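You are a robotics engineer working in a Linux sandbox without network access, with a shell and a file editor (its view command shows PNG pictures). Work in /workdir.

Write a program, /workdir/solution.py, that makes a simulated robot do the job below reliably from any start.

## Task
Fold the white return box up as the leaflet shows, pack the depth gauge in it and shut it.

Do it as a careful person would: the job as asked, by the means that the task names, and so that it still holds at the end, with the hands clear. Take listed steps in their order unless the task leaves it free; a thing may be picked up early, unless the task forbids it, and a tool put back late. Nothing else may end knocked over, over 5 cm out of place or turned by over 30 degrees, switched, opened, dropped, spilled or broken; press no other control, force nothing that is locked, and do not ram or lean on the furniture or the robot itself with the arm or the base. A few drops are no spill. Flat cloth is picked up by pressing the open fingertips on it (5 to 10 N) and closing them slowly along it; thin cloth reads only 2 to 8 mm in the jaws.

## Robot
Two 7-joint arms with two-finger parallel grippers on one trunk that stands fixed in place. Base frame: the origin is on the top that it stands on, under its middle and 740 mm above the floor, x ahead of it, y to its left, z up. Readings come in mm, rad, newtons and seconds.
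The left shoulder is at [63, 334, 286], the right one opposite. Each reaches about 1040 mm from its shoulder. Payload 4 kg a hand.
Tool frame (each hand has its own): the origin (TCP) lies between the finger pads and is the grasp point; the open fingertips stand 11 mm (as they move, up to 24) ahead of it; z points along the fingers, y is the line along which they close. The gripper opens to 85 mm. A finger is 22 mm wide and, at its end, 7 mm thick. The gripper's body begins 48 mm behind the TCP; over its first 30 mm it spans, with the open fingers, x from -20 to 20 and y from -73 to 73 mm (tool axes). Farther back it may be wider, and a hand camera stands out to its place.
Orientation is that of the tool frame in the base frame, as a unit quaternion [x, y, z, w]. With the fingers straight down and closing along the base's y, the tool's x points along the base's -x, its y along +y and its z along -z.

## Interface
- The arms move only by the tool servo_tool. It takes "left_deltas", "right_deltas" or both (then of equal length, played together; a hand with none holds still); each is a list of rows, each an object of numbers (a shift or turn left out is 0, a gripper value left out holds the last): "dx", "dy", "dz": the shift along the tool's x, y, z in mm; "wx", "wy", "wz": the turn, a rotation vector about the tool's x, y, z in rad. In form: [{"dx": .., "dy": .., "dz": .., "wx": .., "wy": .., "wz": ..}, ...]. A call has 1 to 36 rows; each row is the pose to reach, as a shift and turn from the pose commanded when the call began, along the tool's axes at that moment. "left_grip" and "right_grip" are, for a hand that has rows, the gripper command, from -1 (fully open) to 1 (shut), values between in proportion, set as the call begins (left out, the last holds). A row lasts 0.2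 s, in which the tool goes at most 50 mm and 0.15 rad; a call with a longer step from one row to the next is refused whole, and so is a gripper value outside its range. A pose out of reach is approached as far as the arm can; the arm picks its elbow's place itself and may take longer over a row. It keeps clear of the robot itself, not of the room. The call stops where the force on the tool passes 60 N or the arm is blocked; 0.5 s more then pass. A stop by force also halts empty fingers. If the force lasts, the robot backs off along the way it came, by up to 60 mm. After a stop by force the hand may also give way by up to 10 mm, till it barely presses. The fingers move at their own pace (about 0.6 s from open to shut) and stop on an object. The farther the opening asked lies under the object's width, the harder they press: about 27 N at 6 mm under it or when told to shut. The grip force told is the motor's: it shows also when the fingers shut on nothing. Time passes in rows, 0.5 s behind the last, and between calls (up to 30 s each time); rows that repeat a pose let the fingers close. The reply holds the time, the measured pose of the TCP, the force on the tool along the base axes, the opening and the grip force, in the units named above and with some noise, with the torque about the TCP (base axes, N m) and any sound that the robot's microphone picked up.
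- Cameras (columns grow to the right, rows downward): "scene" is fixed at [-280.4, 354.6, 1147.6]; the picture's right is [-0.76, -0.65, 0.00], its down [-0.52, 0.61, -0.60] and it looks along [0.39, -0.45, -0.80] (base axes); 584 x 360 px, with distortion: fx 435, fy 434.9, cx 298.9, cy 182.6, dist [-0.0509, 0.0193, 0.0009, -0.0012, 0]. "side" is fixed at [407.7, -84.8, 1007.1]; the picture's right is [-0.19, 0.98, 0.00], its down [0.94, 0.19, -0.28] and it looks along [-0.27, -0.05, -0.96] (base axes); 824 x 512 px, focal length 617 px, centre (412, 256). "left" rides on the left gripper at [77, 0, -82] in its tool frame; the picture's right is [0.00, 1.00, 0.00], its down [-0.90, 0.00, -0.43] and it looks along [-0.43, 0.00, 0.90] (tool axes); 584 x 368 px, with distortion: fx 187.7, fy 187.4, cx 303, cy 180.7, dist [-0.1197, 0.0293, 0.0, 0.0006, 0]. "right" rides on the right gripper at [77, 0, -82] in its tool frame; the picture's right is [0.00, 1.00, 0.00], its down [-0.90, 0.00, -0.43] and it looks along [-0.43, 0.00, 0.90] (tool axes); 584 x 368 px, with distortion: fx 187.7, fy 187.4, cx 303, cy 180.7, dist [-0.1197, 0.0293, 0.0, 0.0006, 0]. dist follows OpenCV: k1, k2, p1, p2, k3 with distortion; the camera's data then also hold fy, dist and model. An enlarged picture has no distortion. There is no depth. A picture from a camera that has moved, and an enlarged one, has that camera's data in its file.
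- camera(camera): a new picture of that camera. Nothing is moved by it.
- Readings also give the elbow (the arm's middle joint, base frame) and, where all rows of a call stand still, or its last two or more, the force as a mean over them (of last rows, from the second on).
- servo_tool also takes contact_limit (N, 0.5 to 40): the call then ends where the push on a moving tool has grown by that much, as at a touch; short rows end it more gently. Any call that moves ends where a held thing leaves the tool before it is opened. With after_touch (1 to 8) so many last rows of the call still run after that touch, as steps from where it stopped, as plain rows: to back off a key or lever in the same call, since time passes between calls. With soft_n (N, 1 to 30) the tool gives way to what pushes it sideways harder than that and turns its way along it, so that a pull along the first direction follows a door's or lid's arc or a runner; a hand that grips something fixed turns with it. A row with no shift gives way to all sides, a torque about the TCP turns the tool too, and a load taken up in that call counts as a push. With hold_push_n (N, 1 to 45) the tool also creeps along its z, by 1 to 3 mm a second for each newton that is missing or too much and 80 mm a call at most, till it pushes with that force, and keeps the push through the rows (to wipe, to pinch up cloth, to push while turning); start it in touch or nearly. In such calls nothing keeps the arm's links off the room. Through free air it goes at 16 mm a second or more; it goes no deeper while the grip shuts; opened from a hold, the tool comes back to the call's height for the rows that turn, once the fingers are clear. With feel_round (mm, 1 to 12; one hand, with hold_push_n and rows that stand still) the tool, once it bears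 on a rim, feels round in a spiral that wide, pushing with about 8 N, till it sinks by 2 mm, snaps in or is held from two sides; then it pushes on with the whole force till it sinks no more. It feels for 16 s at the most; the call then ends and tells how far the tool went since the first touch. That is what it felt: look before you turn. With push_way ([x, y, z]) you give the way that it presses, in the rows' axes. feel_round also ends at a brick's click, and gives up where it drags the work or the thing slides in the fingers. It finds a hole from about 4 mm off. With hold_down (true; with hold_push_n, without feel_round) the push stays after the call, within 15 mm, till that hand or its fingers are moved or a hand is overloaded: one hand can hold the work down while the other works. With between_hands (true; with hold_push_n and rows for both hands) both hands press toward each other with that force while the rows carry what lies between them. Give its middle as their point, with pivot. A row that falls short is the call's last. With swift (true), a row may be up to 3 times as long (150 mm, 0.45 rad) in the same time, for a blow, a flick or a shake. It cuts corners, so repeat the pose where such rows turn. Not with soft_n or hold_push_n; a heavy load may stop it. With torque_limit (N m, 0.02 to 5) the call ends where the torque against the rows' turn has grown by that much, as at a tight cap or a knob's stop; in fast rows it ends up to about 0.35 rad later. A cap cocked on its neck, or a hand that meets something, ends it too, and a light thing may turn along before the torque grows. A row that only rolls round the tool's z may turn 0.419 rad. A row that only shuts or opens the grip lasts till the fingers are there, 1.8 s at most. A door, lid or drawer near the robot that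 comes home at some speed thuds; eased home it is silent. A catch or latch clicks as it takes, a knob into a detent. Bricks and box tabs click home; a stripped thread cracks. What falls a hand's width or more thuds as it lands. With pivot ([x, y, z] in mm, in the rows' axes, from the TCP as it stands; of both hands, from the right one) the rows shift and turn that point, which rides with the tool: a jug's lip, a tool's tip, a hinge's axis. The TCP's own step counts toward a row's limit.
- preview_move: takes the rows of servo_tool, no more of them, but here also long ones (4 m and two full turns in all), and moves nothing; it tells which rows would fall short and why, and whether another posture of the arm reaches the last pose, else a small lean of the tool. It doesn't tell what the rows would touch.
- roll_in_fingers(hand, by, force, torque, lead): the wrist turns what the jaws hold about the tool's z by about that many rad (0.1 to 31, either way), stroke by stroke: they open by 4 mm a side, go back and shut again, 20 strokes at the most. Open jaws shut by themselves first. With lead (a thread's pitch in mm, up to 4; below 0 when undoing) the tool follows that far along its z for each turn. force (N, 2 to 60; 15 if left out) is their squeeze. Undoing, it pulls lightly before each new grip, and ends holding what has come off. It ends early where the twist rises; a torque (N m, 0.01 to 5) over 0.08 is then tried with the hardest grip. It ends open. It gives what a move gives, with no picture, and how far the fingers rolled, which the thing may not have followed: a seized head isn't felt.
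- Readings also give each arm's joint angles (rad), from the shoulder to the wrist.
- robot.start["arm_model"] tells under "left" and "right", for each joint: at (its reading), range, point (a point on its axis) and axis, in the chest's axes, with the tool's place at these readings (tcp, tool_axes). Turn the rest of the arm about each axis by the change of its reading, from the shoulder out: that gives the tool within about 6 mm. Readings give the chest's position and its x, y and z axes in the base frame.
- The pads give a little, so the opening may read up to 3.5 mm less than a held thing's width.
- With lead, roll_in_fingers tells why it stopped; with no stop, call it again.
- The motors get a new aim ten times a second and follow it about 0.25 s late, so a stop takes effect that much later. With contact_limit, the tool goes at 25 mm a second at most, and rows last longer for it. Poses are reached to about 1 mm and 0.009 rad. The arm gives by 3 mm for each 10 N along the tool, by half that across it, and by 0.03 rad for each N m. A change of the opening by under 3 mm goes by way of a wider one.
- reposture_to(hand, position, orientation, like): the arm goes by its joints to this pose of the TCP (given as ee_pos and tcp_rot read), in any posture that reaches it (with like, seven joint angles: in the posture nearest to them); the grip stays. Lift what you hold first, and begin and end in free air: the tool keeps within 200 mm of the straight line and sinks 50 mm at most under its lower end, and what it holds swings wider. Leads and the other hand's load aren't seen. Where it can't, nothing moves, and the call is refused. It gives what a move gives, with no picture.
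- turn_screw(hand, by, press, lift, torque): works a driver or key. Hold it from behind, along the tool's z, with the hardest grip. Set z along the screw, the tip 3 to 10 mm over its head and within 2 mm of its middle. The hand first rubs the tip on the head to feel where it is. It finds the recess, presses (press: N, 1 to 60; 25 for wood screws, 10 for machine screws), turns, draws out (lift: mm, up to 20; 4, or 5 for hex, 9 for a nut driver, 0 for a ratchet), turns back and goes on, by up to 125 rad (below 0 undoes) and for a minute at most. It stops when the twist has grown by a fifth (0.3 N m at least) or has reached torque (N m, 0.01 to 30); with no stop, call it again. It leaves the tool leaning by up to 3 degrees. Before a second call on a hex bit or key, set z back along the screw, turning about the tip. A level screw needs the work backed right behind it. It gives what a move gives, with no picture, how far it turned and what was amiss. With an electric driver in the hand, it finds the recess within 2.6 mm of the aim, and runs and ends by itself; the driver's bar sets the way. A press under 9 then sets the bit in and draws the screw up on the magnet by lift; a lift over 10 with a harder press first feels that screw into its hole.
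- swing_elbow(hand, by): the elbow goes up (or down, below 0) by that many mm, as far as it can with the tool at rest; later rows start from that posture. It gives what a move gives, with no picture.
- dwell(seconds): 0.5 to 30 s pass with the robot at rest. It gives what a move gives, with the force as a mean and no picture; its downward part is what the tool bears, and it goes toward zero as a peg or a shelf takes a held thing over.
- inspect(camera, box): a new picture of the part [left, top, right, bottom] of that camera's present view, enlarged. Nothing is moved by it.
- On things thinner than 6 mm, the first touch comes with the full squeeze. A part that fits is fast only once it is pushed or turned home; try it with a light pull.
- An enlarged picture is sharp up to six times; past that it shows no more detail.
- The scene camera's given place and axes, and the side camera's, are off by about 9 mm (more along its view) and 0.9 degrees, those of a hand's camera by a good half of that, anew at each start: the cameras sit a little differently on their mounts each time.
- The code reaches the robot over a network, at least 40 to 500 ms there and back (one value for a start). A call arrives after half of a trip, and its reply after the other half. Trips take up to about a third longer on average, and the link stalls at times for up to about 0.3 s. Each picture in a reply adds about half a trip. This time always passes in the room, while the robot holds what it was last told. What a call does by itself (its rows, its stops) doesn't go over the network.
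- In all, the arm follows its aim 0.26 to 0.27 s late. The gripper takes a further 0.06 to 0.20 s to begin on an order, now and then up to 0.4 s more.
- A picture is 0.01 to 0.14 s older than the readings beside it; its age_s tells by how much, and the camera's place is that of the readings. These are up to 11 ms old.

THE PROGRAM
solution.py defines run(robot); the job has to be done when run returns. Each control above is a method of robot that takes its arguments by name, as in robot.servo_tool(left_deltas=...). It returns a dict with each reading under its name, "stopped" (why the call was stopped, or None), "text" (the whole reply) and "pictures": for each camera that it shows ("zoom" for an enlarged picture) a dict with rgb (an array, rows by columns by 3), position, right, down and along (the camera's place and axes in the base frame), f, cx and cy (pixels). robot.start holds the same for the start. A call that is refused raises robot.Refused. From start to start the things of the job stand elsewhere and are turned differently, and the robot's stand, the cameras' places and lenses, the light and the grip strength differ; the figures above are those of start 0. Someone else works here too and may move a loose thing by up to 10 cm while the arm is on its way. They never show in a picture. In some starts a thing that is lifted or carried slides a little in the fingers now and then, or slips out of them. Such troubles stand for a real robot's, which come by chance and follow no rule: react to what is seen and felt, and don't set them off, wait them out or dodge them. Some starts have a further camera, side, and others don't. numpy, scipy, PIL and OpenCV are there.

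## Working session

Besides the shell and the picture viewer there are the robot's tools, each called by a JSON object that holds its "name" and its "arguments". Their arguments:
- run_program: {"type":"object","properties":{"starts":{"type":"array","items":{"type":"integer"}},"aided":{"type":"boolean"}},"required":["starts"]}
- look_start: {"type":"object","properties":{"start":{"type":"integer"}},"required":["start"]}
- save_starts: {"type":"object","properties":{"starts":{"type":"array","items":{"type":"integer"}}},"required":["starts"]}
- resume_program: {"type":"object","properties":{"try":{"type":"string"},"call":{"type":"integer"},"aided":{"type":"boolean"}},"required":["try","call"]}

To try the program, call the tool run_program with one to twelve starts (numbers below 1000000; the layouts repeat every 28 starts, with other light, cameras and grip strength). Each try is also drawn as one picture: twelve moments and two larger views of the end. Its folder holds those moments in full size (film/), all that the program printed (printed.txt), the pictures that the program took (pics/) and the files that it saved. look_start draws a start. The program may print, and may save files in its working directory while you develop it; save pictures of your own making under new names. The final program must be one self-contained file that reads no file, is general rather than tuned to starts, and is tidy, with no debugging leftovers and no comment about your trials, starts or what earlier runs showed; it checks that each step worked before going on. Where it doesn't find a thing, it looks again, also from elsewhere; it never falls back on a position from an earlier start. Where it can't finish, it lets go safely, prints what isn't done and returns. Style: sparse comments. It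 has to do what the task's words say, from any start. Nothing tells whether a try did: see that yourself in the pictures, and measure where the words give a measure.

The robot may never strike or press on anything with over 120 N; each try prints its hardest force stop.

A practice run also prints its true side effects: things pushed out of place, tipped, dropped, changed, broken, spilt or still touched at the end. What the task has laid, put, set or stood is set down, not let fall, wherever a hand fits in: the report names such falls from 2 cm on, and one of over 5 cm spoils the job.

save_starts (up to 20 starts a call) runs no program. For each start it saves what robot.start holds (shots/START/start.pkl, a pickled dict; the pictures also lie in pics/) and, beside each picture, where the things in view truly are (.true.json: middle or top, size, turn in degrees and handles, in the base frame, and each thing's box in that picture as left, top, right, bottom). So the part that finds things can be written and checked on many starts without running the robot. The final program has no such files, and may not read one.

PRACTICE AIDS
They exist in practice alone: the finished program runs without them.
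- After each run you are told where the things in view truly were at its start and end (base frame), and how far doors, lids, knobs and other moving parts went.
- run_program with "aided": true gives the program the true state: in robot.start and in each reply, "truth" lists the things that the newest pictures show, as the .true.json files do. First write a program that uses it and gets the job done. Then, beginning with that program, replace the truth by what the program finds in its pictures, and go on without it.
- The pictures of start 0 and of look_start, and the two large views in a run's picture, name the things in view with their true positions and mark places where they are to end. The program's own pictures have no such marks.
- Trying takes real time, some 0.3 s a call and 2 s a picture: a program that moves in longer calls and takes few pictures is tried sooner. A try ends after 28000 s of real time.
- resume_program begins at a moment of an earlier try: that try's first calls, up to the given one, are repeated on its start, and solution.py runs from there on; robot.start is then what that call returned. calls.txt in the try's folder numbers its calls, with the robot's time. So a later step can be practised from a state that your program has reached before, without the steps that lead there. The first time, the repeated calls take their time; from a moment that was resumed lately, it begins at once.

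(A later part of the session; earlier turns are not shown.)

{"name": "run_program", "arguments": {"starts": [2,20,24], "aided": true}}

```text
start 2: the program ran to its end; ended at 1226 s after 464 calls; force stops 0; side effects: none; picture: runs/051_start2/film.png
truly, at the start (base frame, mm): white return box middle [101.0, -92.0, 2.0], turned 57.0 degrees; depth gauge middle [252.0, 84.0, 10.0], turned -45.0 degrees; white return box inside top [100.0, -91.0, 3.0], turned 57.0 degrees; white return box right front ear middle [225.0, -53.0, 2.0], turned to -0.0 degrees (shut 90.0, open 0.0)
truly, at the end (base frame, mm): white return box middle [405.0, 104.0, 2.0], turned -1.0 degrees; depth gauge middle [402.0, 100.0, 13.0], turned -1.0 degrees; white return box inside top [405.0, 106.0, 3.0], turned -1.0 degrees; white return box lid middle [405.0, 114.0, 53.0], turned to 82.0 degrees (shut 90.0, open 0.0); white return box lid flap middle [404.0, 47.0, 55.0], turned to 52.3 degrees (shut 90.0, open 0.0); white return box right lid wing middle [483.0, 107.0, 40.0], turned to 86.2 degrees (shut 90.0, open 0.0); white return box left lid wing middle [327.0, 110.0, 39.0], turned to 86.3 degrees (shut 90.0, open 0.0); white return box wall top middle [404.0, 46.0, 41.0], turned to 83.1 degrees (shut 90.0, open 0.0); white return box right side middle [487.0, 103.0, 21.0], turned to 88.4 degrees (shut 90.0, open 0.0); white return box back wall middle [406.0, 168.0, 21.0], turned to 85.3 degrees (shut 90.0, open 0.0); white return box left side middle [323.0, 106.0, 21.0], turned to 88.4 degrees (shut 90.0, open 0.0); white return box right front ear middle [461.0, 45.0, 22.0], turned to 89.5 degrees (shut 90.0, open 0.0); white return box inner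 wall middle [404.0, 50.0, 22.0], turned to 95.8 degrees (shut 90.0, open 0.0); white return box front wall middle [404.0, 43.0, 21.0], turned to 89.2 degrees (shut 90.0, open 0.0); white return box left back ear middle [346.0, 164.0, 21.0], turned to 89.0 degrees (shut 90.0, open 0.0); white return box left front ear middle [346.0, 47.0, 22.0], turned to 89.5 degrees (shut 90.0, open 0.0)
truly, parts that move: white return box right front ear turns from 90 (shut) to 0 (open) degrees: -0 at the start, -26.5 to 145.4 on the way, 89.5 at the end; white return box inner wall turns from 90 (shut) to 0 (open) degrees: 0 at the start, 0 to 108.4 on the way, 95.8 at the end; white return box wall top turns from 90 (shut) to 0 (open) degrees: -0 at the start, -0 to 136.6 on the way, 83.1 at the end; white return box front wall turns from 90 (shut) to 0 (open) degrees: -0 at the start, -0.1 to 90.7 on the way, 89.2 at the end; white return box left front ear turns from 90 (shut) to 0 (open) degrees: -0 at the start, -39.2 to 149.4 on the way, 89.5 at the end; white return box right side turns from 90 (shut) to 0 (open) degrees: 0 at the start, 0 to 145.8 on the way, 88.4 at the end; white return box right back ear turns from 90 (shut) to 0 (open) degrees: 0 at the start, -26.5 to 150.7 on the way, 89 at the end; white return box right lid wing turns from 90 (shut) to 0 (open) degrees: 0 at the start, 0 to 111.8 on the way, 86.2 at the end
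389.  79.  28.] r3 room 29
   look 24   err [-0.2  1.  -0. ] {inn: (52, 6), top: (59, 74)} 
FRONT WALL t=567 at [389.  81.  28.] r3 room 29
   look 26 near FAILED err [-0.1  0.2 -0. ] {} 
   look 27   err [-0.3 -0.2 -0.2] {fro: (44, 45)} 
INNER WALL t=621 at [389.  81.  28.] r6 room 28
   look 29 near FAILED err [-0.1 -0.2 -0.4] {} 
   heard click, click
   look 30   err [ 0.6 -0.8  0.4] {inn: (30, 97), top: (38, 82), fro: (91, 89)} 
CREASE OF THE LEFT WING t=676 at [390.  79.  27.] r3 room 29
   look 33   err [0.1 0.8 0.2] {lw: (59, 61)} 
CREASE OF THE RIGHT WING t=743 at [390.  81.  27.] l0 room 30
   look 35 near FAILED err [ 0.6 -0.5  0.2] {} 
   look 36   err [ 0.7  0.1 -0.2] {rw: (65, 60)} 
  slide [388.  80.  27.] -> [378. 121.  10.] goal [380. 120.  10.]
CREASE OF THE FLAP t=834 at [378. 121.  10.] l0 room 30
   look 41   err [0.  0.8 0.3] {fla: (73, 68)} 
LID OFF THE TABLE t=881 at [380. 120.  10.] l3 room 29
   look 43 near FAILED err [0.4 0.3 0.5] {} 
   look 44   err [0.2 0.6 0.2] {bac: (24, 24)} 
BACK WALL t=928 at [380. 120.  10.] l0 room 30
   look 46 near FAILED err [-0.2 -0.4  0. ] {} 
   look 47   err [ 0.3 -0.1  0. ] {bac: (55, 46), lid: (0, 14)} 
DEPTH GAUGE t=976 at [381. 121.  10.] l0 room 30
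  gauge [253. 550. 270.] -> [382. 116. 370.]
LID SHUT t=1026 at [380. 121.  10.] l3 room 24
   look 50 near FAILED err [ 0.5 -0.9  0.3] {} 
   REACH ['right hand out of reach, approached as far as the arm can: row 3 (row 3: the arm would meet the other arm; short by 41.0 mm and 0.0 rad)']
lid shut: a pose was out of reach
   look 51   err [-47.7 156.8  39.2] {rw: (61, 82), bac: (0, 84), lid: (2, 52), lw: (61, 82)} 
LID SHUT t=1092 at [389. 113.   5.] l3 room 29
   look 53 near FAILED err [-1.5  0.8 -0.2] {lid: (51, 85), fla: (68, 47)} 
   REACH ['right hand out of reach, approached as far as the arm can: row 2 (row 2: the arm would meet the other arm; short by 40.0 mm and 0.0 rad)']
lid shut: a pose was out of reach
   look 54  FAILED err [-5.5  2.8  1.8] {bac: (86, 85), lid: (85, 78)} 
LID SHUT t=1159 at [395. 110.   3.] l3 room 29
   look 55  FAILED err [0. 0. 0.] {} 
   look 56 near FAILED err [-2. -2.  0.] {fla: (53, 41)} 
   REACH ['right hand out of reach, approached as far as the arm can: row 1 (row 1: the arm would meet the other arm; short by 11.0 mm and 0.0 rad)']
lid shut: a pose was out of reach
   look 57  FAILED err [-10.   6.   4.] {bac: (86, 85), lid: (88, 82), fla: (41, 52)} 
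The box is folded, packed and shut.
real 1147 cpu 217

start 20: the program ran to its end; ended at 1361 s after 522 calls; force stops 0; side effects: none; picture: runs/051_start20/film.png
truly, at the start (base frame, mm): white return box middle [494.0, 324.0, 2.0], turned 138.0 degrees; depth gauge middle [735.0, 380.0, 10.0], turned 127.0 degrees; white return box inside top [492.0, 323.0, 3.0], turned 138.0 degrees; leaflet middle [299.0, 518.0, 133.0], turned 27.0 degrees; white return box right front ear middle [474.0, 453.0, 2.0], turned to -0.0 degrees (shut 90.0, open 0.0); white return box lid flap middle [340.0, 154.0, 2.0], turned to 0.0 degrees (shut 90.0, open 0.0); white return box left lid wing middle [455.0, 144.0, 2.0], turned to 0.0 degrees (shut 90.0, open 0.0); white return box right side middle [418.0, 392.0, 2.0], turned to 0.0 degrees (shut 90.0, open 0.0); white return box lid middle [388.0, 207.0, 2.0], turned to -0.0 degrees (shut 90.0, open 0.0); white return box wall top middle [563.0, 401.0, 2.0], turned to -0.0 degrees (shut 90.0, open 0.0); white return box right back ear middle [365.0, 332.0, 2.0], turned to 0.0 degrees (shut 90.0, open 0.0); white return box front wall middle [548.0, 384.0, 2.0], turned to -0.0 degrees (shut 90.0, open 0.0); white return box inner wall middle [578.0, 418.0, 2.0], turned to 0.0 degrees (shut 90.0, open 0.0); white return box left back ear middle [515.0, 197.0, 2.0], turned to 0.0 degrees (shut 90.0, open 0.0); white return box back wall middle [439.0, 264.0, 2.0], turned to -0.0 degrees (shut 90.0, open 0.0); white return box right lid wing middle [319.0, 266.0, 2.0], turned to 0.0 degrees (shut 90.0, open 0.0)
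truly, at the end (base frame, mm): white return box middle [421.0, 40.0, 2.0], turned -12.0 degrees; depth gauge middle [419.0, 40.0, 13.0], turned 169.0 degrees; white return box inside top [421.0, 42.0, 3.0], turned -12.0 degrees; white return box lid middle [423.0, 51.0, 58.0], turned to 77.3 degrees (shut 90.0, open 0.0); white return box lid flap middle [410.0, -13.0, 67.0], turned to 51.9 degrees (shut 90.0, open 0.0); white return box right lid wing middle [498.0, 29.0, 45.0], turned to 86.0 degrees (shut 90.0, open 0.0); white return box wall top middle [409.0, -17.0, 41.0], turned to 82.3 degrees (shut 90.0, open 0.0); white return box left lid wing middle [345.0, 61.0, 45.0], turned to 86.0 degrees (shut 90.0, open 0.0); white return box right side middle [501.0, 23.0, 21.0], turned to 88.3 degrees (shut 90.0, open 0.0); white return box right back ear middle [491.0, 85.0, 21.0], turned to 88.9 degrees (shut 90.0, open 0.0); white return box right front ear middle [466.0, -29.0, 22.0], turned to 89.5 degrees (shut 90.0, open 0.0); white return box inner wall middle [410.0, -13.0, 22.0], turned to 96.6 degrees (shut 90.0, open 0.0); white return box back wall middle [434.0, 102.0, 21.0], turned to 84.5 degrees (shut 90.0, open 0.0); white return box front wall middle [408.0, -20.0, 21.0], turned to 89.3 degrees (shut 90.0, open 0.0); white return box left side middle [340.0, 57.0, 21.0], turned to 88.4 degrees (shut 90.0, open 0.0); white return box left back ear middle [374.0, 110.0, 21.0], turned to 88.9 degrees (shut 90.0, open 0.0)
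truly, parts that move: white return box right front ear turns from 90 (shut) to 0 (open) degrees: -0 at the start, -25.9 to 149.5 on the way, 89.5 at the end; white return box lid flap turns from 90 (shut) to 0 (open) degrees: 0 at the start, 0 to 122.7 on the way, 51.9 at the end; white return box left lid wing turns from 90 (shut) to 0 (open) degrees: 0 at the start, 0 to 121.5 on the way, 86 at the end; white return box right side turns from 90 (shut) to 0 (open) degrees: 0 at the start, 0 to 145.7 on the way, 88.3 at the end; white return box lid turns from 90 (shut) to 0 (open) degrees: -0 at the start, -0.3 to 88.1 on the way, 77.3 at the end; white return box wall top turns from 90 (shut) to 0 (open) degrees: -0 at the start, -0 to 136.7 on the way, 82.3 at the end; white return box right back ear turns from 90 (shut) to 0 (open) degrees: 0 at the start, -25.9 to 149.8 on the way, 88.9 at the end; white return box front wall turns from 90 (shut) to 0 (open) degrees: -0 at the start, -0 to 91.1 on the way, 89.3 at the end
4   err [ 0.7  1.9 -0. ] {} 
   look 45 near  err [ 0.2 -2.6 -0.2] {lid: (0, 12)} tilt 17
   look 46   err [ 0.7 -0.4  0.4] {fla: (46, 66), rw: (52, 62)} 
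LID OFF THE TABLE t=991 at [399.  60.   0.] l3 room 29
   look 49   err [0.7 1.1 0.4] {bac: (22, 23)} 
BACK WALL t=1038 at [400.  61.   0.] l0 room 30
   look 52   err [0.1 0.9 0.3] {lid: (13, 16), bac: (44, 41)} 
DEPTH GAUGE t=1085 at [400.  62.   0.] l0 room 30
   stopped stopped in row 9 (left hand): the arm was blocked (hand on the other arm); the commanded pose is now the measu [array([0. , 0.1, 0.5]), array([-0.1,  0. ,  0. ])]
  gauge [733. 381. 130.] -> [400.  57. 180.]
LID SHUT t=1131 at [400.  62.   0.] l3 room 29
   look 55 near FAILED err [0.3 0.  0.4] {} 
   REACH ['right hand out of reach, approached as far as the arm can: row 24 (row 24: the arm would meet the other arm; short by 3.0 mm and 0.07 rad)']
lid shut: a pose was out of reach
   look 56  FAILED err [-4.7  7.   4.4] {lw: (64, 84), lid: (17, 54), bac: (41, 88), rw: (64, 84)} 
LID SHUT t=1206 at [405.  54.  -4.] l3 room 25
   stopped stopped in row 6 (left hand): the arm was blocked (hand on the other arm); the commanded pose is now the measu [array([0.2, 0.4, 0.4]), array([0.1, 0.3, 0. ])]
lid shut: stopped in row 6 (left hand): the arm was blocked (hand on the other arm); the commanded pose is now the measured one
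   look 57   err [-1.2 -1.9 -0.1] {lid: (59, 54), bac: (83, 88)} 
LID SHUT t=1215 at [404.  52.  -4.] l3 room 25
   look 59 near FAILED err [-1.9 -0.   0.8] {fla: (64, 44), lid: (56, 86)} 
   REACH ['right hand out of reach, approached as far as the arm can: row 3 (row 3: the arm would meet the other arm; short by 18.0 mm and 0.0 rad)']
lid shut: a pose was out of reach
   look 60   err [-0.1  0.4  0.5] {lid: (78, 77), bac: (85, 85)} 
LID SHUT t=1287 at [414.  43. -11.] l3 room 11
   look 62 near FAILED err [-2.2 -0.   0.6] {fla: (52, 40)} 
   REACH ['right hand out of reach, approached as far as the arm can: row 3 (row 3: the arm would meet the other arm; short by 27.0 mm and 0.0 rad)']
lid shut: a pose was out of reach
   look 63  FAILED err [-7.2  3.   1.6] {fla: (40, 52), lid: (88, 77), bac: (84, 84)} 
   REACH ['right hand out of reach, approached as far as the arm can: row 2 (row 2: the arm would meet the other arm; short by 36.0 mm and 0.0 rad)']
lid shut: a pose was out of reach
   look 64  FAILED err [0. 0. 0.] {lid: (77, 77), bac: (84, 84)} 
Stopped: lid shut did not work. Not done: lid shut.
real 1253 cpu 245

start 24: the program ran to its end; ended at 1080 s after 442 calls; force stops 0; side effects: none; picture: runs/051_start24/film.png
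truly, at the start (base frame, mm): white return box middle [196.0, -158.0, 2.0], turned 33.0 degrees; depth gauge middle [259.0, 37.0, 10.0], turned -77.0 degrees; white return box inside top [195.0, -156.0, 3.0], turned 33.0 degrees; white return box right front ear middle [325.0, -172.0, 2.0], turned to -0.0 degrees (shut 90.0, open 0.0); white return box right side middle [281.0, -103.0, 2.0], turned to 0.0 degrees (shut 90.0, open 0.0); white return box right back ear middle [236.0, -35.0, 2.0], turned to 0.0 degrees (shut 90.0, open 0.0)
truly, at the end (base frame, mm): white return box middle [143.0, -248.0, 2.0], turned -51.0 degrees; depth gauge middle [193.0, -80.0, 10.0], turned -63.0 degrees; white return box inside top [144.0, -247.0, 3.0], turned -51.0 degrees; white return box lid flap middle [253.0, -161.0, 129.0], turned to 67.8 degrees (shut 90.0, open 0.0); white return box left lid wing middle [180.0, -111.0, 75.0], turned to 59.2 degrees (shut 90.0, open 0.0); white return box lid middle [240.0, -171.0, 68.0], turned to 38.3 degrees (shut 90.0, open 0.0); white return box right lid wing middle [285.0, -243.0, 75.0], turned to 58.3 degrees (shut 90.0, open 0.0); white return box left back ear middle [154.0, -163.0, 21.0], turned to 81.2 degrees (shut 90.0, open 0.0); white return box left side middle [92.0, -184.0, 21.0], turned to 88.5 degrees (shut 90.0, open 0.0); white return box wall top middle [97.0, -285.0, 41.0], turned to 84.4 degrees (shut 90.0, open 0.0); white return box back wall middle [205.0, -199.0, 10.0], turned to 24.0 degrees (shut 90.0, open 0.0); white return box right back ear middle [228.0, -257.0, 21.0], turned to 82.4 degrees (shut 90.0, open 0.0); white return box left front ear middle [61.0, -239.0, 22.0], turned to 89.5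 degrees (shut 90.0, open 0.0); white return box inner wall middle [100.0, -282.0, 22.0], turned to 94.5 degrees (shut 90.0, open 0.0); white return box front wall middle [95.0, -287.0, 21.0], turned to 89.2 degrees (shut 90.0, open 0.0); white return box right side middle [194.0, -312.0, 21.0], turned to 88.5 degrees (shut 90.0, open 0.0)
truly, parts that move: white return box right front ear turns from 90 (shut) to 0 (open) degrees: -0 at the start, -23.1 to 149.4 on the way, 89.5 at the end; white return box right side turns from 90 (shut) to 0 (open) degrees: 0 at the start, 0 to 144.7 on the way, 88.5 at the end; white return box right back ear turns from 90 (shut) to 0 (open) degrees: 0 at the start, -23 to 152 on the way, 82.4 at the end; white return box inner wall turns from 90 (shut) to 0 (open) degrees: -0 at the start, -0 to 108.4 on the way, 94.5 at the end; white return box wall top turns from 90 (shut) to 0 (open) degrees: -0 at the start, -0 to 133.8 on the way, 84.4 at the end; white return box front wall turns from 90 (shut) to 0 (open) degrees: -0 at the start, -0.1 to 89.9 on the way, 89.2 at the end; white return box left front ear turns from 90 (shut) to 0 (open) degrees: -0 at the start, -33.4 to 149.1 on the way, 89.5 at the end; white return box left side turns from 90 (shut) to 0 (open) degrees: 0 at the start, 0 to 148.1 on the way, 88.5 at the end
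0
   look 19 near FAILED err [ 1.   0.3 -0.4] {} 
   look 20   err [-0.6 -0.9 -0.4] {lfe: (82, 81), lbe: (79, 81)} 
CREASE OF THE TOP t=442 at [326.  -2.  22.] r3 room 19
   look 23   err [-0.   0.9  0.6] {inn: (53, 7), top: (59, 72)} 
FRONT WALL t=507 at [327.  -0.  22.] r5 room 28
   look 26   err [ 0.6 -0.3  0.3] {fro: (43, 45)} 
INNER WALL t=556 at [327.   1.  21.] r8 room 28
   stopped stopped in row 3 (right hand): the held thing left the tool; the commanded pose is now the measured one [array([-1.5,  1.5, 29.4]), array([ 2.1,  0.8, -1.1])]
   look 29   err [ 0.  -0.5 -0.2] {inn: (46, 15), top: (47, 72), fro: (52, 51)} 
INNER WALL t=610 at [326.   1.  21.] r8 room 28
   heard click, click
   look 32   err [ 0.4 -0.4 -0.2] {inn: (36, 96), top: (40, 83), fro: (92, 89)} 
CREASE OF THE LEFT WING t=661 at [326.   1.  21.] r3 room 21
   look 35   err [ 0.2  0.4 -0.1] {lw: (56, 59)} 
CREASE OF THE RIGHT WING t=723 at [328.   2.  21.] l0 room 30
   look 38   err [-0.3 -0.3  0.2] {rw: (55, 58)} 
  slide [325.   1.  20.] -> [381.  41. -10.] goal [380.  40. 350.]
CREASE OF THE FLAP t=805 at [381.  41. -10.] l0 room 30
   look 43   err [-0.   0.4 -0.5] {fla: (71, 68)} 
LID OFF THE TABLE t=851 at [380.  39. -10.] l1 room 30
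   look 45 near FAILED err [ 0.2 -0.1 -0.3] {} 
   REACH ['left hand out of reach, approached as far as the arm can: row 12 (row 12: the arm would meet the other arm; short by 9.0 mm and 0.087 rad)']
lid off the table: a pose was out of reach
   REACH ['left hand out of reach, approached as far as the arm can: row 1 (row 1: the arm would meet the other arm; short by 28.0 mm and 0.0 rad)']
   REACH ['left hand out of reach, approached as far as the arm can: row 1 (row 1: the arm would meet the other arm; short by 28.0 mm and 0.0 rad)']
   REACH ['left hand out of reach, approached as far as the arm can: row 1 (row 1: the arm would meet the other arm; short by 28.0 mm and 0.0 rad)']
   look 46   err [ 0.1  0.1 -0.2] {bac: (17, 17)} 
BACK WALL t=886 at [380.  39. -10.] l0 room 30
   look 49   err [ 0.3 -0.5 -0.4] {bac: (54, 46), lid: (0, 14)} 
DEPTH GAUGE t=932 at [380.  40. -10.] l0 room 30
  gauge [303. 441. 270.] -> [379.  35. 350.]
   look 50  FAILED err [-173.7  115.5   53.6] {} 
DEPTH GAUGE t=979 at [194. -76. -64.] l0 room 30
  gauge [382.  35. 350.] -> [190. -78. 296.]
   look 51   err [ 9.7  6.4 -0.6] {fro: (68, 89), bac: (45, 24), lid: (21, 38)} 
Stopped: the gauge was lost from sight. Not done: depth gauge, lid shut.
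real 1012 cpu 204
```

```bash
cd /workdir; head -32 runs/051_start20/printed.txt | cut -c1-170; echo; grep -n -B1 -A12 "CREASE OF THE FLAP" runs/051_start20/printed.txt | head -24 | cut -c1-170; head -12 runs/051_start24/printed.txt | cut -c1-150; ls runs/051_start24/pics | head -8; ls runs/051_start24/pics | wc -l; awk '$2>925 && $2<985' runs/051_start24/calls.txt | tr '\n' ';'
```

```text
   stopped stopped in row 3 (left hand): the held thing left the tool; the commanded pose is now the measured one [array([2. , 2.5, 7.7]), array([ 0. ,  0.3, -0.1])]
  slide [492. 324. 138.] -> [401. 167. 105.] goal [340.  20.   0.]
  calibrated True [ 0.2 -1.9  2.5  0.1  0.3 -0.2] [ 0.8 -5.8 -1.9  0.6  0.2 -0.4]
LEFT SIDE t=136 at [402. 168. 105.] r3 room 29
   look 5   err [-0.2  1.1 -0.2] {lbe: (0, -11), ls: (78, 79), lfe: (0, -11)} 
RIGHT SIDE t=200 at [401. 169. 105.] l0 room 25
   look 8   err [0.5 1.2 0.4] {rs: (78, 78)} 
RIGHT EARS t=252 at [401. 167. 105.] l0 room 16
   look 11   err [-0.2  1.7  0.4] {rfe: (81, 82), rbe: (82, 82)} 
LEFT EARS t=304 at [402. 168. 105.] r3 room 29
   look 14   err [-0.4  0.5  0.5] {lbe: (0, 81), lfe: (0, 81)} 
CREASE OF THE TOP t=356 at [402. 167. 105.] l0 room 30
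   look 17   err [-4.5 -0.8  0.3] {top: (41, 73), inn: (34, 4)} 
FRONT WALL t=422 at [401. 168. 105.] l0 room 30
   look 20   err [-0.5  1.3  0. ] {fro: (44, 45)} 
INNER WALL t=476 at [401. 170. 105.] l0 room 30
   look 21   err [-0.6  2.3  0.4] {} 
   look 22 near  err [-0.8  1.7  0.4] {} 
   look 23   err [0.2 1.  0.6] {top: (65, 71), fro: (53, 51), inn: (57, 40)} 
INNER WALL t=532 at [402. 172. 106.] l0 room 30
   stopped stopped in row 6 (left hand): the held thing left the tool; the commanded pose is now the measured one [array([-7.1, -1.5,  1.9]), array([ 2.4, -0.3, 20.3])]
   look 26   err [-1.2  0.7  0.4] {top: (50, 50), fro: (50, 52), inn: (54, 52)} 
INNER WALL t=590 at [406. 175. 105.] l0 room 30
   stopped stopped in row 4 (left hand): the held thing left the tool; the commanded pose is now the measured one [array([-4. ,  2.3, 24.8]), array([-1.8, -3.4, 21.2])]
inner wall: stopped in row 4 (left hand): the held thing left the tool; the commanded pose is now the measured one
   look 29   err [2.  2.5 0.8] {lid: (0, 12), top: (49, 50), fro: (42, 24), inn: (48, 59)} 
INNER WALL t=643 at [476. 193. 105.] l0 room 18
   look 30   err [-1.1  2.4  0.8] {} 
   look 31 near  err [-0.8  2.   0.7] {} 
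   look 32   err [0.4 1.2 0.4] {top: (59, 60), fro: (57, 53), inn: (54, 55)} 
INNER WALL t=706 at [473. 193. 104.] l0 room 18
   heard click, click

41-   look 43   err [ 0.3  1.4 -0.2] {rw: (64, 62)} 
42:CREASE OF THE FLAP t=927 at [397.  62.  -0.] l0 room 25
43-   look 44   err [ 0.7  1.9 -0. ] {} 
44-   look 45 near  err [ 0.2 -2.6 -0.2] {lid: (0, 12)} tilt 17
45-   look 46   err [ 0.7 -0.4  0.4] {fla: (46, 66), rw: (52, 62)} 
46-LID OFF THE TABLE t=991 at [399.  60.   0.] l3 room 29
47-   look 49   err [0.7 1.1 0.4] {bac: (22, 23)} 
48-BACK WALL t=1038 at [400.  61.   0.] l0 room 30
49-   look 52   err [0.1 0.9 0.3] {lid: (13, 16), bac: (44, 41)} 
50-DEPTH GAUGE t=1085 at [400.  62.   0.] l0 room 30
51-   stopped stopped in row 9 (left hand): the arm was blocked (hand on the other arm); the commanded pose is now the measu [array([0. , 0.1, 0.5]), array([-0.1,  0. ,  
52-  gauge [733. 381. 130.] -> [400.  57. 180.]
53-LID SHUT t=1131 at [400.  62.   0.] l3 room 29
54-   look 55 near FAILED err [0.3 0.  0.4] {} 
  gauge [252.  36. 288.] -> [300. 450. 270.]
  slide [ 197. -157.   33.] -> [300. -44.  31.] goal [340.  20.   0.]
  slide [300. -44.  31.] -> [326.  -2.  22.] goal [340.  20.   0.]
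  calibrated True [-0.1 -3.6  6.3 -0.5  0.2 -0.3] [ 2.6 -0.2  3.5  0.3 -0.1 -0.4]
LEFT SIDE t=178 at [325.  -2.  22.] l2 room 29
   look 8   err [ 0.2 -0.7 -0.5] {ls: (75, 76)} 
LEFT SIDE t=245 at [327.  -2.  21.] l2 room 29
   look 11   err [ 0.5 -0.8 -0.5] {lfe: (0, -14), ls: (82, 83), lbe: (0, -14)} 
RIGHT SIDE t=284 at [328.  -2.  22.] l0 room 30
   look 14   err [ 0.5  0.4 -0.4] {rs: (77, 77)} 
RIGHT EARS t=348 at [327.  -2.  22.] l0 room 30
   look 17   err [ 0.4  0.7 -0.5] {rfe: (81, 81), rbe: (84, 82)} 
000_left.json
000_left.png
000_right.json
000_right.png
000_scene.json
000_scene.png
000_side.json
000_side.png
262
388 928.4 s servo_tool;389 930.2 s servo_tool;390 932.4 s servo_tool;391 932.5 s camera;392 932.6 s camera;393 944.5 s servo_tool;394 952.1 s servo_tool;395 953.3 s servo_tool;396 953.4 s camera;397 955.4 s servo_tool;398 955.5 s camera;399 959.0 s servo_tool;400 961.0 s servo_tool;401 962.0 s servo_tool;402 965.6 s servo_tool;403 969.2 s servo_tool;404 971.8 s servo_tool;405 974.4 s servo_tool;406 976.0 s servo_tool;407 978.6 s servo_tool;408 978.7 s camera;409 978.8 s camera;
```

View /workdir/runs/051_start24/film.png

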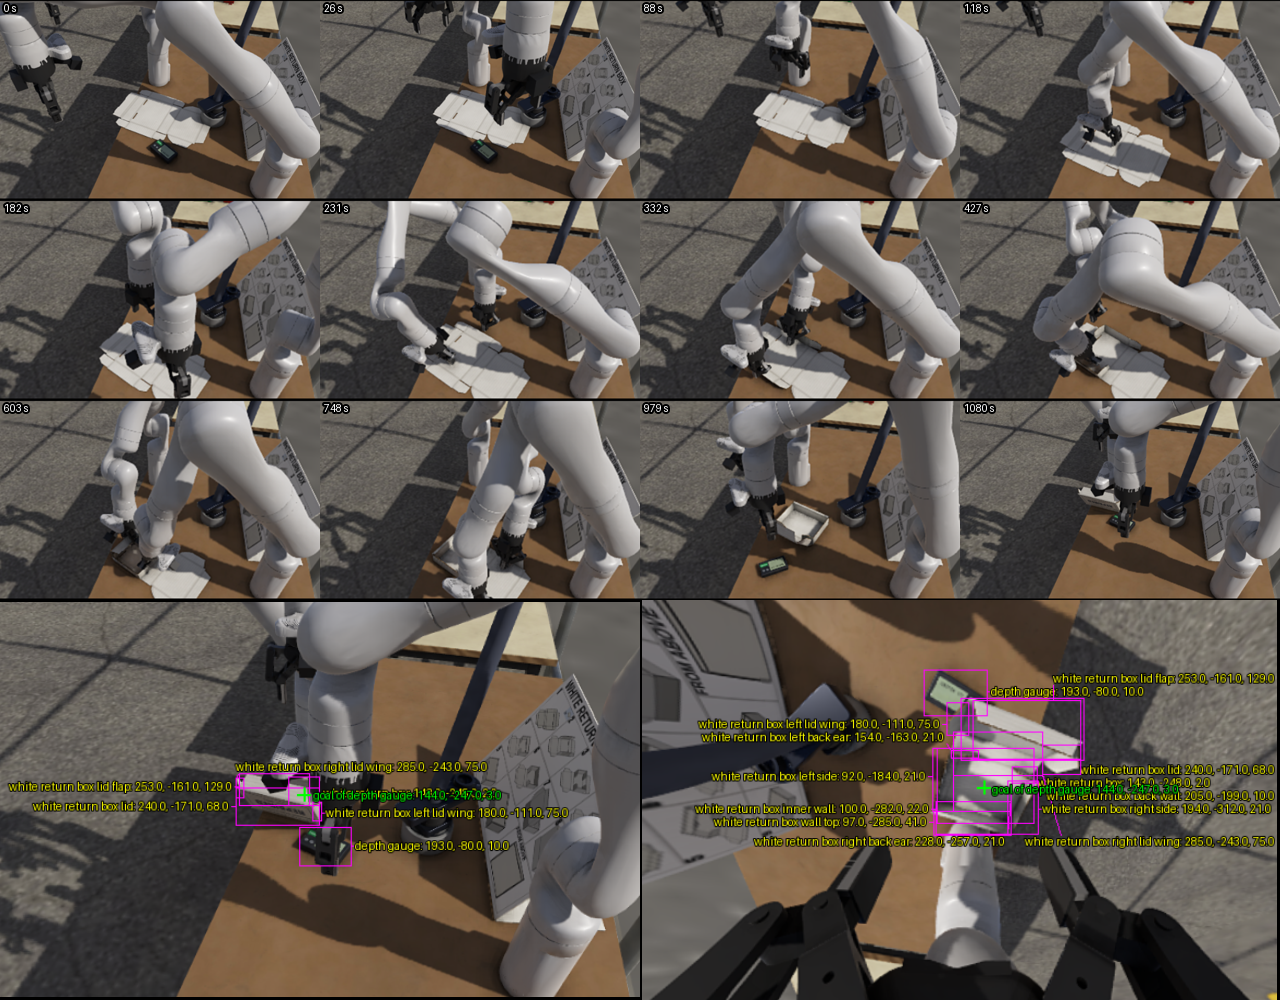

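```bash
cd /workdir && wc -l src/*.py && cat src/a_base.py src/b_card.py
```

```text
  240 src/a_base.py
   99 src/b_card.py
  247 src/c_eyes.py
  165 src/d_plan.py
  278 src/e_steps.py
  351 src/f_job.py
   68 src/z_debug.py
 1448 total
"""Fold the white return box, pack the depth gauge in it and shut it.

Lengths are mm, angles degrees, forces N. The box frame has its origin under the middle of the
floor panel, X toward the right side and Y toward the lid.
"""
import itertools

import cv2
import numpy as np
from scipy import ndimage
from scipy.spatial.transform import Rotation

HANDS = ('left', 'right')
OTHER = {'left': 'right', 'right': 'left'}


class Setback(Exception):
    """A step did not work and may be tried again."""


class GiveUp(Exception):
    """The job cannot be finished."""


# ---------------------------------------------------------------- geometry

def vec(*v):
    return np.array(v, float)


def norm(v):
    return np.sqrt(np.einsum('...i,...i->...', v, v))


def unit(v):
    return v / np.maximum(norm(v), 1e-9)[..., None]


def cs(deg):
    return np.cos(np.radians(deg)), np.sin(np.radians(deg))


def wrap(deg):
    return (deg + 180) % 360 - 180


def bearing(v):
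    return np.degrees(np.arctan2(v[..., 1], v[..., 0]))


def rot(v):
    return Rotation.from_rotvec(v).as_matrix()


def rot_log(R):
    return Rotation.from_matrix(R).as_rotvec()


def rot_z(deg):
    c, s = cs(np.asarray(deg, float))
    o = np.zeros_like(c)
    return np.stack([c, -s, o, s, c, o, o, o, o + 1], -1).reshape(c.shape + (3, 3))


def tool(heading, lean=(0, 0)):
    """Fingers down, the camera toward heading, the hand leaning toward +x and +y by lean."""
    z = unit(vec(-np.tan(np.radians(lean[0])), -np.tan(np.radians(lean[1])), -1))
    x = vec(*cs(heading), 0)
    x = unit(x - z * (x @ z))
    return np.stack([x, np.cross(z, x), z], 1)


def finger_reach(opening):
    return 24.1 - 55 * (1 - np.sqrt(1 - ((opening / 2 - 5) / 57.15) ** 2))


def tip_at(point, R, offset=(0, 0, 24)):
    """The tool pose that puts the given point of the fingers on point."""
    return np.asarray(point, float) - R @ vec(*offset), R


def finger(point, heading, lean=(0, 0)):
    return tip_at(point, tool(heading, lean))


def raised(pose, dz):
    return pose[0] + vec(0, 0, dz), pose[1]


def above(pose, z):
    return raised(pose, max(0, z - pose[0][2]))


def stacked(poses):
    return np.array([p for p, _ in poses]), np.array([R for _, R in poses])


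def place_points(place, points):
    return points @ np.swapaxes(rot_z(place[..., 2]), -1, -2) + (place * vec(1, 1, 0))[..., None, :]


def place_pose(place, pose):
    """A pose in the box frame, seen from the base; place is (x, y, yaw), or an array of them."""
    B = rot_z(place[..., 2])
    return B @ pose[0] + place * vec(1, 1, 0), B @ pose[1]


# ---------------------------------------------------------------- arms

UPPER_ARM, FOREARM, WRIST = 420.8, 314.3, 309.5
HAND_BALLS = vec((0, 0, 5, 20), (0, 42, -45, 30), (0, -42, -45, 30), (0, 0, -100, 45), (77, 0, -90, 33),
                 (-55, 0, -115, 28), (0, 0, -170, 45), (0, 0, -240, 45), (0, 0, -WRIST, 52))
FOOT = 47


class Arms:
    def __init__(self, robot):
        self.robot = robot
        self.state = robot.start
        chest = vec(*robot.start['chest position'])
        self.shoulder = {}
        for h in HANDS:
            points = robot.start['arm_model'][h]['point']
            self.shoulder[h] = chest + vec(*points[0][:2], points[1][2])
        self.feet = vec((0, 0), *(s[:2] for s in self.shoulder.values()))
        self.aim = {h: self.pose(h) for h in HANDS}
        self.opening = {h: 85 for h in HANDS}

    def note(self, reply):
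        if 'left_ee_pos' in reply:
            self.state = reply
        return reply

    def pose(self, h):
        return vec(*self.state[h + '_ee_pos']), Rotation.from_quat(self.state[h + '_tcp_rot']).as_matrix()

    def force(self, h):
        return vec(*self.state.get(h + '_mean force', self.state[h + '_contact_force']))

    def gap(self, h):
        return self.state[h + '_opening']

    def dwell(self, seconds):
        self.note(self.robot.dwell(seconds=seconds))

    def deltas(self, h, poses):
        p0, R0 = self.aim[h]
        return [dict(zip(('dx', 'dy', 'dz', 'wx', 'wy', 'wz'), map(float, (*R0.T @ (p - p0), *rot_log(R0.T @ R)))))
                for p, R in poses]

    def move(self, paths, step=45, turn=0.14, hold=0, grip=None, **options):
        """Play the hands' lists of poses together; raises Setback where they are stopped or fall short."""
        count = max(map(len, paths.values()))
        paths = {h: [self.aim[h]] + p + p[-1:] * (count - len(p)) for h, p in paths.items()}
        rows = {h: [] for h in paths}
        for i in range(count):
            legs = {h: (p[i + 1][0] - p[i][0], rot_log(p[i][1].T @ p[i + 1][1])) for h, p in paths.items()}
            n = int(np.ceil(max(max(norm(d) / step, norm(w) / turn, 1e-3) for d, w in legs.values())))
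            for h, (d, w) in legs.items():
                rows[h] += [(paths[h][i][0] + d * k / n, paths[h][i][1] @ rot(w * k / n)) for k in range(1, n + 1)]
        for h in rows:
            rows[h] += rows[h][-1:] * hold
        self.opening.update(grip or {})
        total = len(next(iter(rows.values())))
        for part in np.array_split(np.arange(total), -(-total // 36)):
            args = dict(options)
            for h in rows:
                args[h + '_deltas'] = self.deltas(h, [rows[h][k] for k in part])
                args[h + '_grip'] = float(np.clip(1 - self.opening[h] / 42.5, -1, 1))
            reply = self.note(self.robot.servo_tool(**args))
            for h in rows:
                self.aim[h] = rows[h][part[-1]]
            if reply['stopped'] or 'out of reach' in reply['text']:
                for h in rows:
                    self.aim[h] = self.pose(h)
                raise Setback(reply['stopped'] or 'a pose was out of reach')
        return reply

    def settle(self, *hands):
        """In free air, take the measured pose as the commanded one."""
        for h in hands:
            self.aim[h] = self.pose(h)

    def balls(self, h, p, R):
        """Spheres (centres, radii) that cover the hand and the arm with its elbow up."""
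        hand = p[..., None, :] + HAND_BALLS[:, :3] @ np.swapaxes(R, -1, -2)
        S, wrist = self.shoulder[h], hand[..., -1, :]
        span = np.clip(norm(wrist - S), 150, 730)[..., None]
        u = unit(wrist - S)
        along = (UPPER_ARM ** 2 - FOREARM ** 2 + span ** 2) / (2 * span)
        elbow = S + u * along + unit(vec(0, 0, 1) - u * u[..., 2:]) * np.sqrt(np.maximum(UPPER_ARM ** 2 - along ** 2, 0))
        links = [wrist + (elbow - wrist) * t for t in (.25, .5, .75, 1)] + [elbow + (S - elbow) * t for t in (.25, .5, .75, 1)]
        return np.concatenate([hand, np.stack(links, -2)], -2), np.r_[HAND_BALLS[:, 3], [50] * 8]

    def roll(self, h, p, R):
        """The camera's heading round the tool, counted from the way the arm reaches out."""
        x, z = R[..., 0], R[..., 2]
        level = x - (z - vec(0, 0, 1)) * x[..., 2:] / (z[..., 2:] - 1)
        return wrap(bearing(level) - bearing(p - z * WRIST - self.shoulder[h]))

    def ease(self, h, p, R, centres, radii):
        """How far (about mm) a pose is from the arm's limits and the robot's own feet."""
        wrist, elbow = centres[..., 8, :], centres[..., 12, :]
        span = norm(wrist - self.shoulder[h])
        bend = np.degrees(np.arccos(np.clip(np.sum(unit(wrist - elbow) * R[..., 2], -1), -1, 1)))
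        feet = norm(centres[..., :9, None, :2] - self.feet).min(-1) - radii[:9] - FOOT - 8
        return np.min([span - 245, 715 - span, 2.5 * (113 - bend), 1.5 * (172 - abs(self.roll(h, p, R))), feet.min(-1)], 0)

    def apart(self, poses, skip=0):
        """The clearance between the two arms; skip leaves out so many spheres of both hands."""
        (a, ra), (b, rb) = (self.balls(h, *poses[h]) for h in HANDS)
        gaps = norm(a[..., :, None, :] - b[..., None, :, :]) - ra[:, None] - rb
        gaps[..., :skip, :skip] = 1e3
        return gaps.min((-1, -2))

    def swing(self, h, start, goal, count, bulge=0):
        """Poses along an arc round the shoulder that never rolls the wrist through its stop."""
        S, ends = self.shoulder[h], []
        for p, R in (start, goal):
            lean = np.cross(vec(0, 0, -1), R[:, 2])
            lean = unit(lean) * np.arcsin(min(1, norm(lean)))
            heading = bearing(rot(-lean) @ R[:, 0])
            out = bearing(p - R[:, 2] * WRIST - S)
            ends.append(vec(norm((p - S)[:2]), bearing(p - S), p[2], *lean[:2], out + wrap(heading - out)))
        poses = []
        for t in np.linspace(0, 1, count + 1)[1:]:
            r, a, z, lx, ly, heading = ends[0] + (ends[1] - ends[0]) * t
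            poses.append((vec(*(S[:2] + (r + bulge * np.sin(np.pi * t)) * vec(*cs(a))), z), rot(vec(lx, ly, 0)) @ tool(heading)))
        return poses

    def straighten(self, h, pose):
        """Take the pose in the plain posture with the elbow up."""
        side = -1 if h == 'left' else 1
        out, roll = np.radians(bearing(pose[0] - self.shoulder[h])), np.radians(self.roll(h, *pose))
        try:
            self.note(self.robot.reposture_to(hand=h, position=pose[0].tolist(), like=[side * out, .2, 0, 1.5, 0, 1.4, side * roll],
                                              orientation=Rotation.from_matrix(pose[1]).as_quat().tolist()))
        except self.robot.Refused:
            self.move({h: self.swing(h, self.aim[h], pose, 8)}, hold=2)
        self.settle(h)


# ---------------------------------------------------------------- the card

CARD = 3.0
HALF_X, HALF_Y, WALL = 81.5, 61.5, 39.0
EAR_Y, TOP_Y, INNER_Y, INNER_END = 58.2, 100.5, 107.4, 145.5
LID_Y, FLAP_Y, WING_X, WING = 101.0, 213.7, 77.2, 30.5
BACK = LID_Y - HALF_Y
SIDES = {-1: 'left', 1: 'right'}
GAUGE = vec(92, 52, 19)


def panels():
    """name: (parent, outline when flat); the first edge of an outline is its hinge."""
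    def across(*half):
        return [(-half[0][0], half[0][1]), *half, *[(-x, y) for x, y in half[:0:-1]]]

    table = {
        'floor': (None, across((HALF_X, -HALF_Y), (HALF_X, HALF_Y))),
        'front': ('floor', across((HALF_X, -HALF_Y), (HALF_X, -TOP_Y))),
        'top': ('front', across((79.5, -TOP_Y), (79.5, -INNER_Y))),
        'inner': ('top', across((79.5, -INNER_Y), (76, -INNER_END))),
        'back': ('floor', across((HALF_X, HALF_Y), (HALF_X, LID_Y))),
        'lid': ('back', across((WING_X, LID_Y), (WING_X, FLAP_Y))),
        'flap': ('lid', across((72.5, FLAP_Y), (61, 244.7))),
    }
    right = {
        'side': ('floor', [(HALF_X, -EAR_Y), (HALF_X, EAR_Y), (120.5, EAR_Y), (120.5, -EAR_Y)]),
        'front ear': ('side', [(84, -EAR_Y), (119, -EAR_Y), (119, -89), (108.7, -108.8), (84, -108.8)]),
        'back ear': ('side', [(84, EAR_Y), (119, EAR_Y), (119, 85), (108.7, 105.3), (84, 105.3)]),
        'wing': ('lid', [(WING_X, 107), (WING_X, 208), (107.7, 196.3), (107.7, 142.5), (100.5, 125), (88, 112)]),
    }
    for sx, side in SIDES.items():
        for name, (parent, outline) in right.items():
            table[f'{side} {name}'] = (f'{side} side' if parent == 'side' else parent, [(sx * x, y) for x, y in outline])
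    return {name: (parent, vec(*outline)) for name, (parent, outline) in table.items()}


class Card:
    """The blank as hinged slabs, with points along their rims to match with pictures."""

    def __init__(self):
        self.panels = panels()
        self.names = list(self.panels)
        self.slabs, self.axes, rim = [], [], []
        for i, (name, (parent, outline)) in enumerate(self.panels.items()):
            ends = np.roll(outline, -1, 0)
            ways = unit(ends - outline)
            out = ways[:, ::-1] * vec(1, -1)
            out *= np.sign(np.sum(out * (outline - outline.mean(0)), 1))[:, None]
            hinges = [o[:2] for n, (p, o) in self.panels.items() if p == name or (n == name and parent)]
            folded = [any(abs((h - a) @ o).max() < 0.1 for h in hinges) for a, o in zip(outline, out)]
            self.slabs.append((np.r_[np.c_[out, np.zeros(len(out))], [(0, 0, 1), (0, 0, -1)]],
                               np.r_[np.sum(out * outline, 1), CARD, 0], np.r_[folded, 1, 1]))
            self.axes.append(np.cross(vec(*-out[0], 0), vec(0, 0, 1)))
            for a, b, way in zip(outline, ends, ways):
                count = int(norm(b - a) / 6)
                rim += [(i, *(a + (b - a) * (k + .5) / count), z, *way, 0) for k in range(count) for z in (0, CARD)]
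        rim = vec(*rim)
        self.owner, self.rim, self.ways = rim[:, 0].astype(int), rim[:, 1:4], rim[:, 4:]

    def hanging_on(self, hinge):
        return [self.names.index(hinge)] + [i for n, (parent, _) in self.panels.items() if parent == hinge for i in self.hanging_on(n)]

    def frames(self, place, folds):
        """Each panel's turn and shift from the flat blank to the base frame."""
        done = {None: (rot_z(place[2]), vec(*place[:2], 0))}
        for (name, (parent, outline)), axis in zip(self.panels.items(), self.axes):
            R, t = done[parent]
            Q, hinge = rot(axis * np.radians(folds.get(name, 0))), vec(*outline[0], CARD / 2)
            done[name] = R @ Q, t + R @ (hinge - Q @ hinge)
        return np.array([done[n][0] for n in self.names]), np.array([done[n][1] for n in self.names])

    def rim_points(self, frames, pick):
        R, t = (f[self.owner[pick]] for f in frames)
        return np.einsum('nij,nj->ni', R, self.rim[pick]) + t, np.einsum('nij,nj->ni', R, self.ways[pick])

    def outline(self, place, folds):
        return self.rim_points(self.frames(place, folds), slice(None, None, 10))[0]

    def shadow(self, place, folds):
        """Points on the table under the card."""
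        patch = ground(place, (280, 280), 8)
        return patch[np.isfinite(self.cast(self.frames(place, folds), vec(*place[:2], 5000), patch)[0])]

    def cast(self, frames, eye, targets):
        """Along rays from the eye: the share of the way to the first panel, and whether it is white there."""
        rays = (targets - eye).reshape(-1, 3)
        depth, white = np.full(len(rays), np.inf), np.zeros(len(rays))
        for (normals, offsets, colour), R, t in zip(self.slabs, *frames):
            normals = normals @ R.T
            rate = rays @ normals.T
            reach = (offsets + normals @ (t - eye)) / np.where(rate == 0, 1e-9, rate)
            entries = np.where(rate < 0, reach, -np.inf)
            entry = entries.max(1)
            hit = (entry < np.where(rate >= 0, reach, np.inf).min(1)) & (entry > 0) & (entry < depth)
            depth[hit], white[hit] = entry[hit], colour[entries[hit].argmax(1)]
        return depth.reshape(targets.shape[:-1]), white.reshape(targets.shape[:-1])
```

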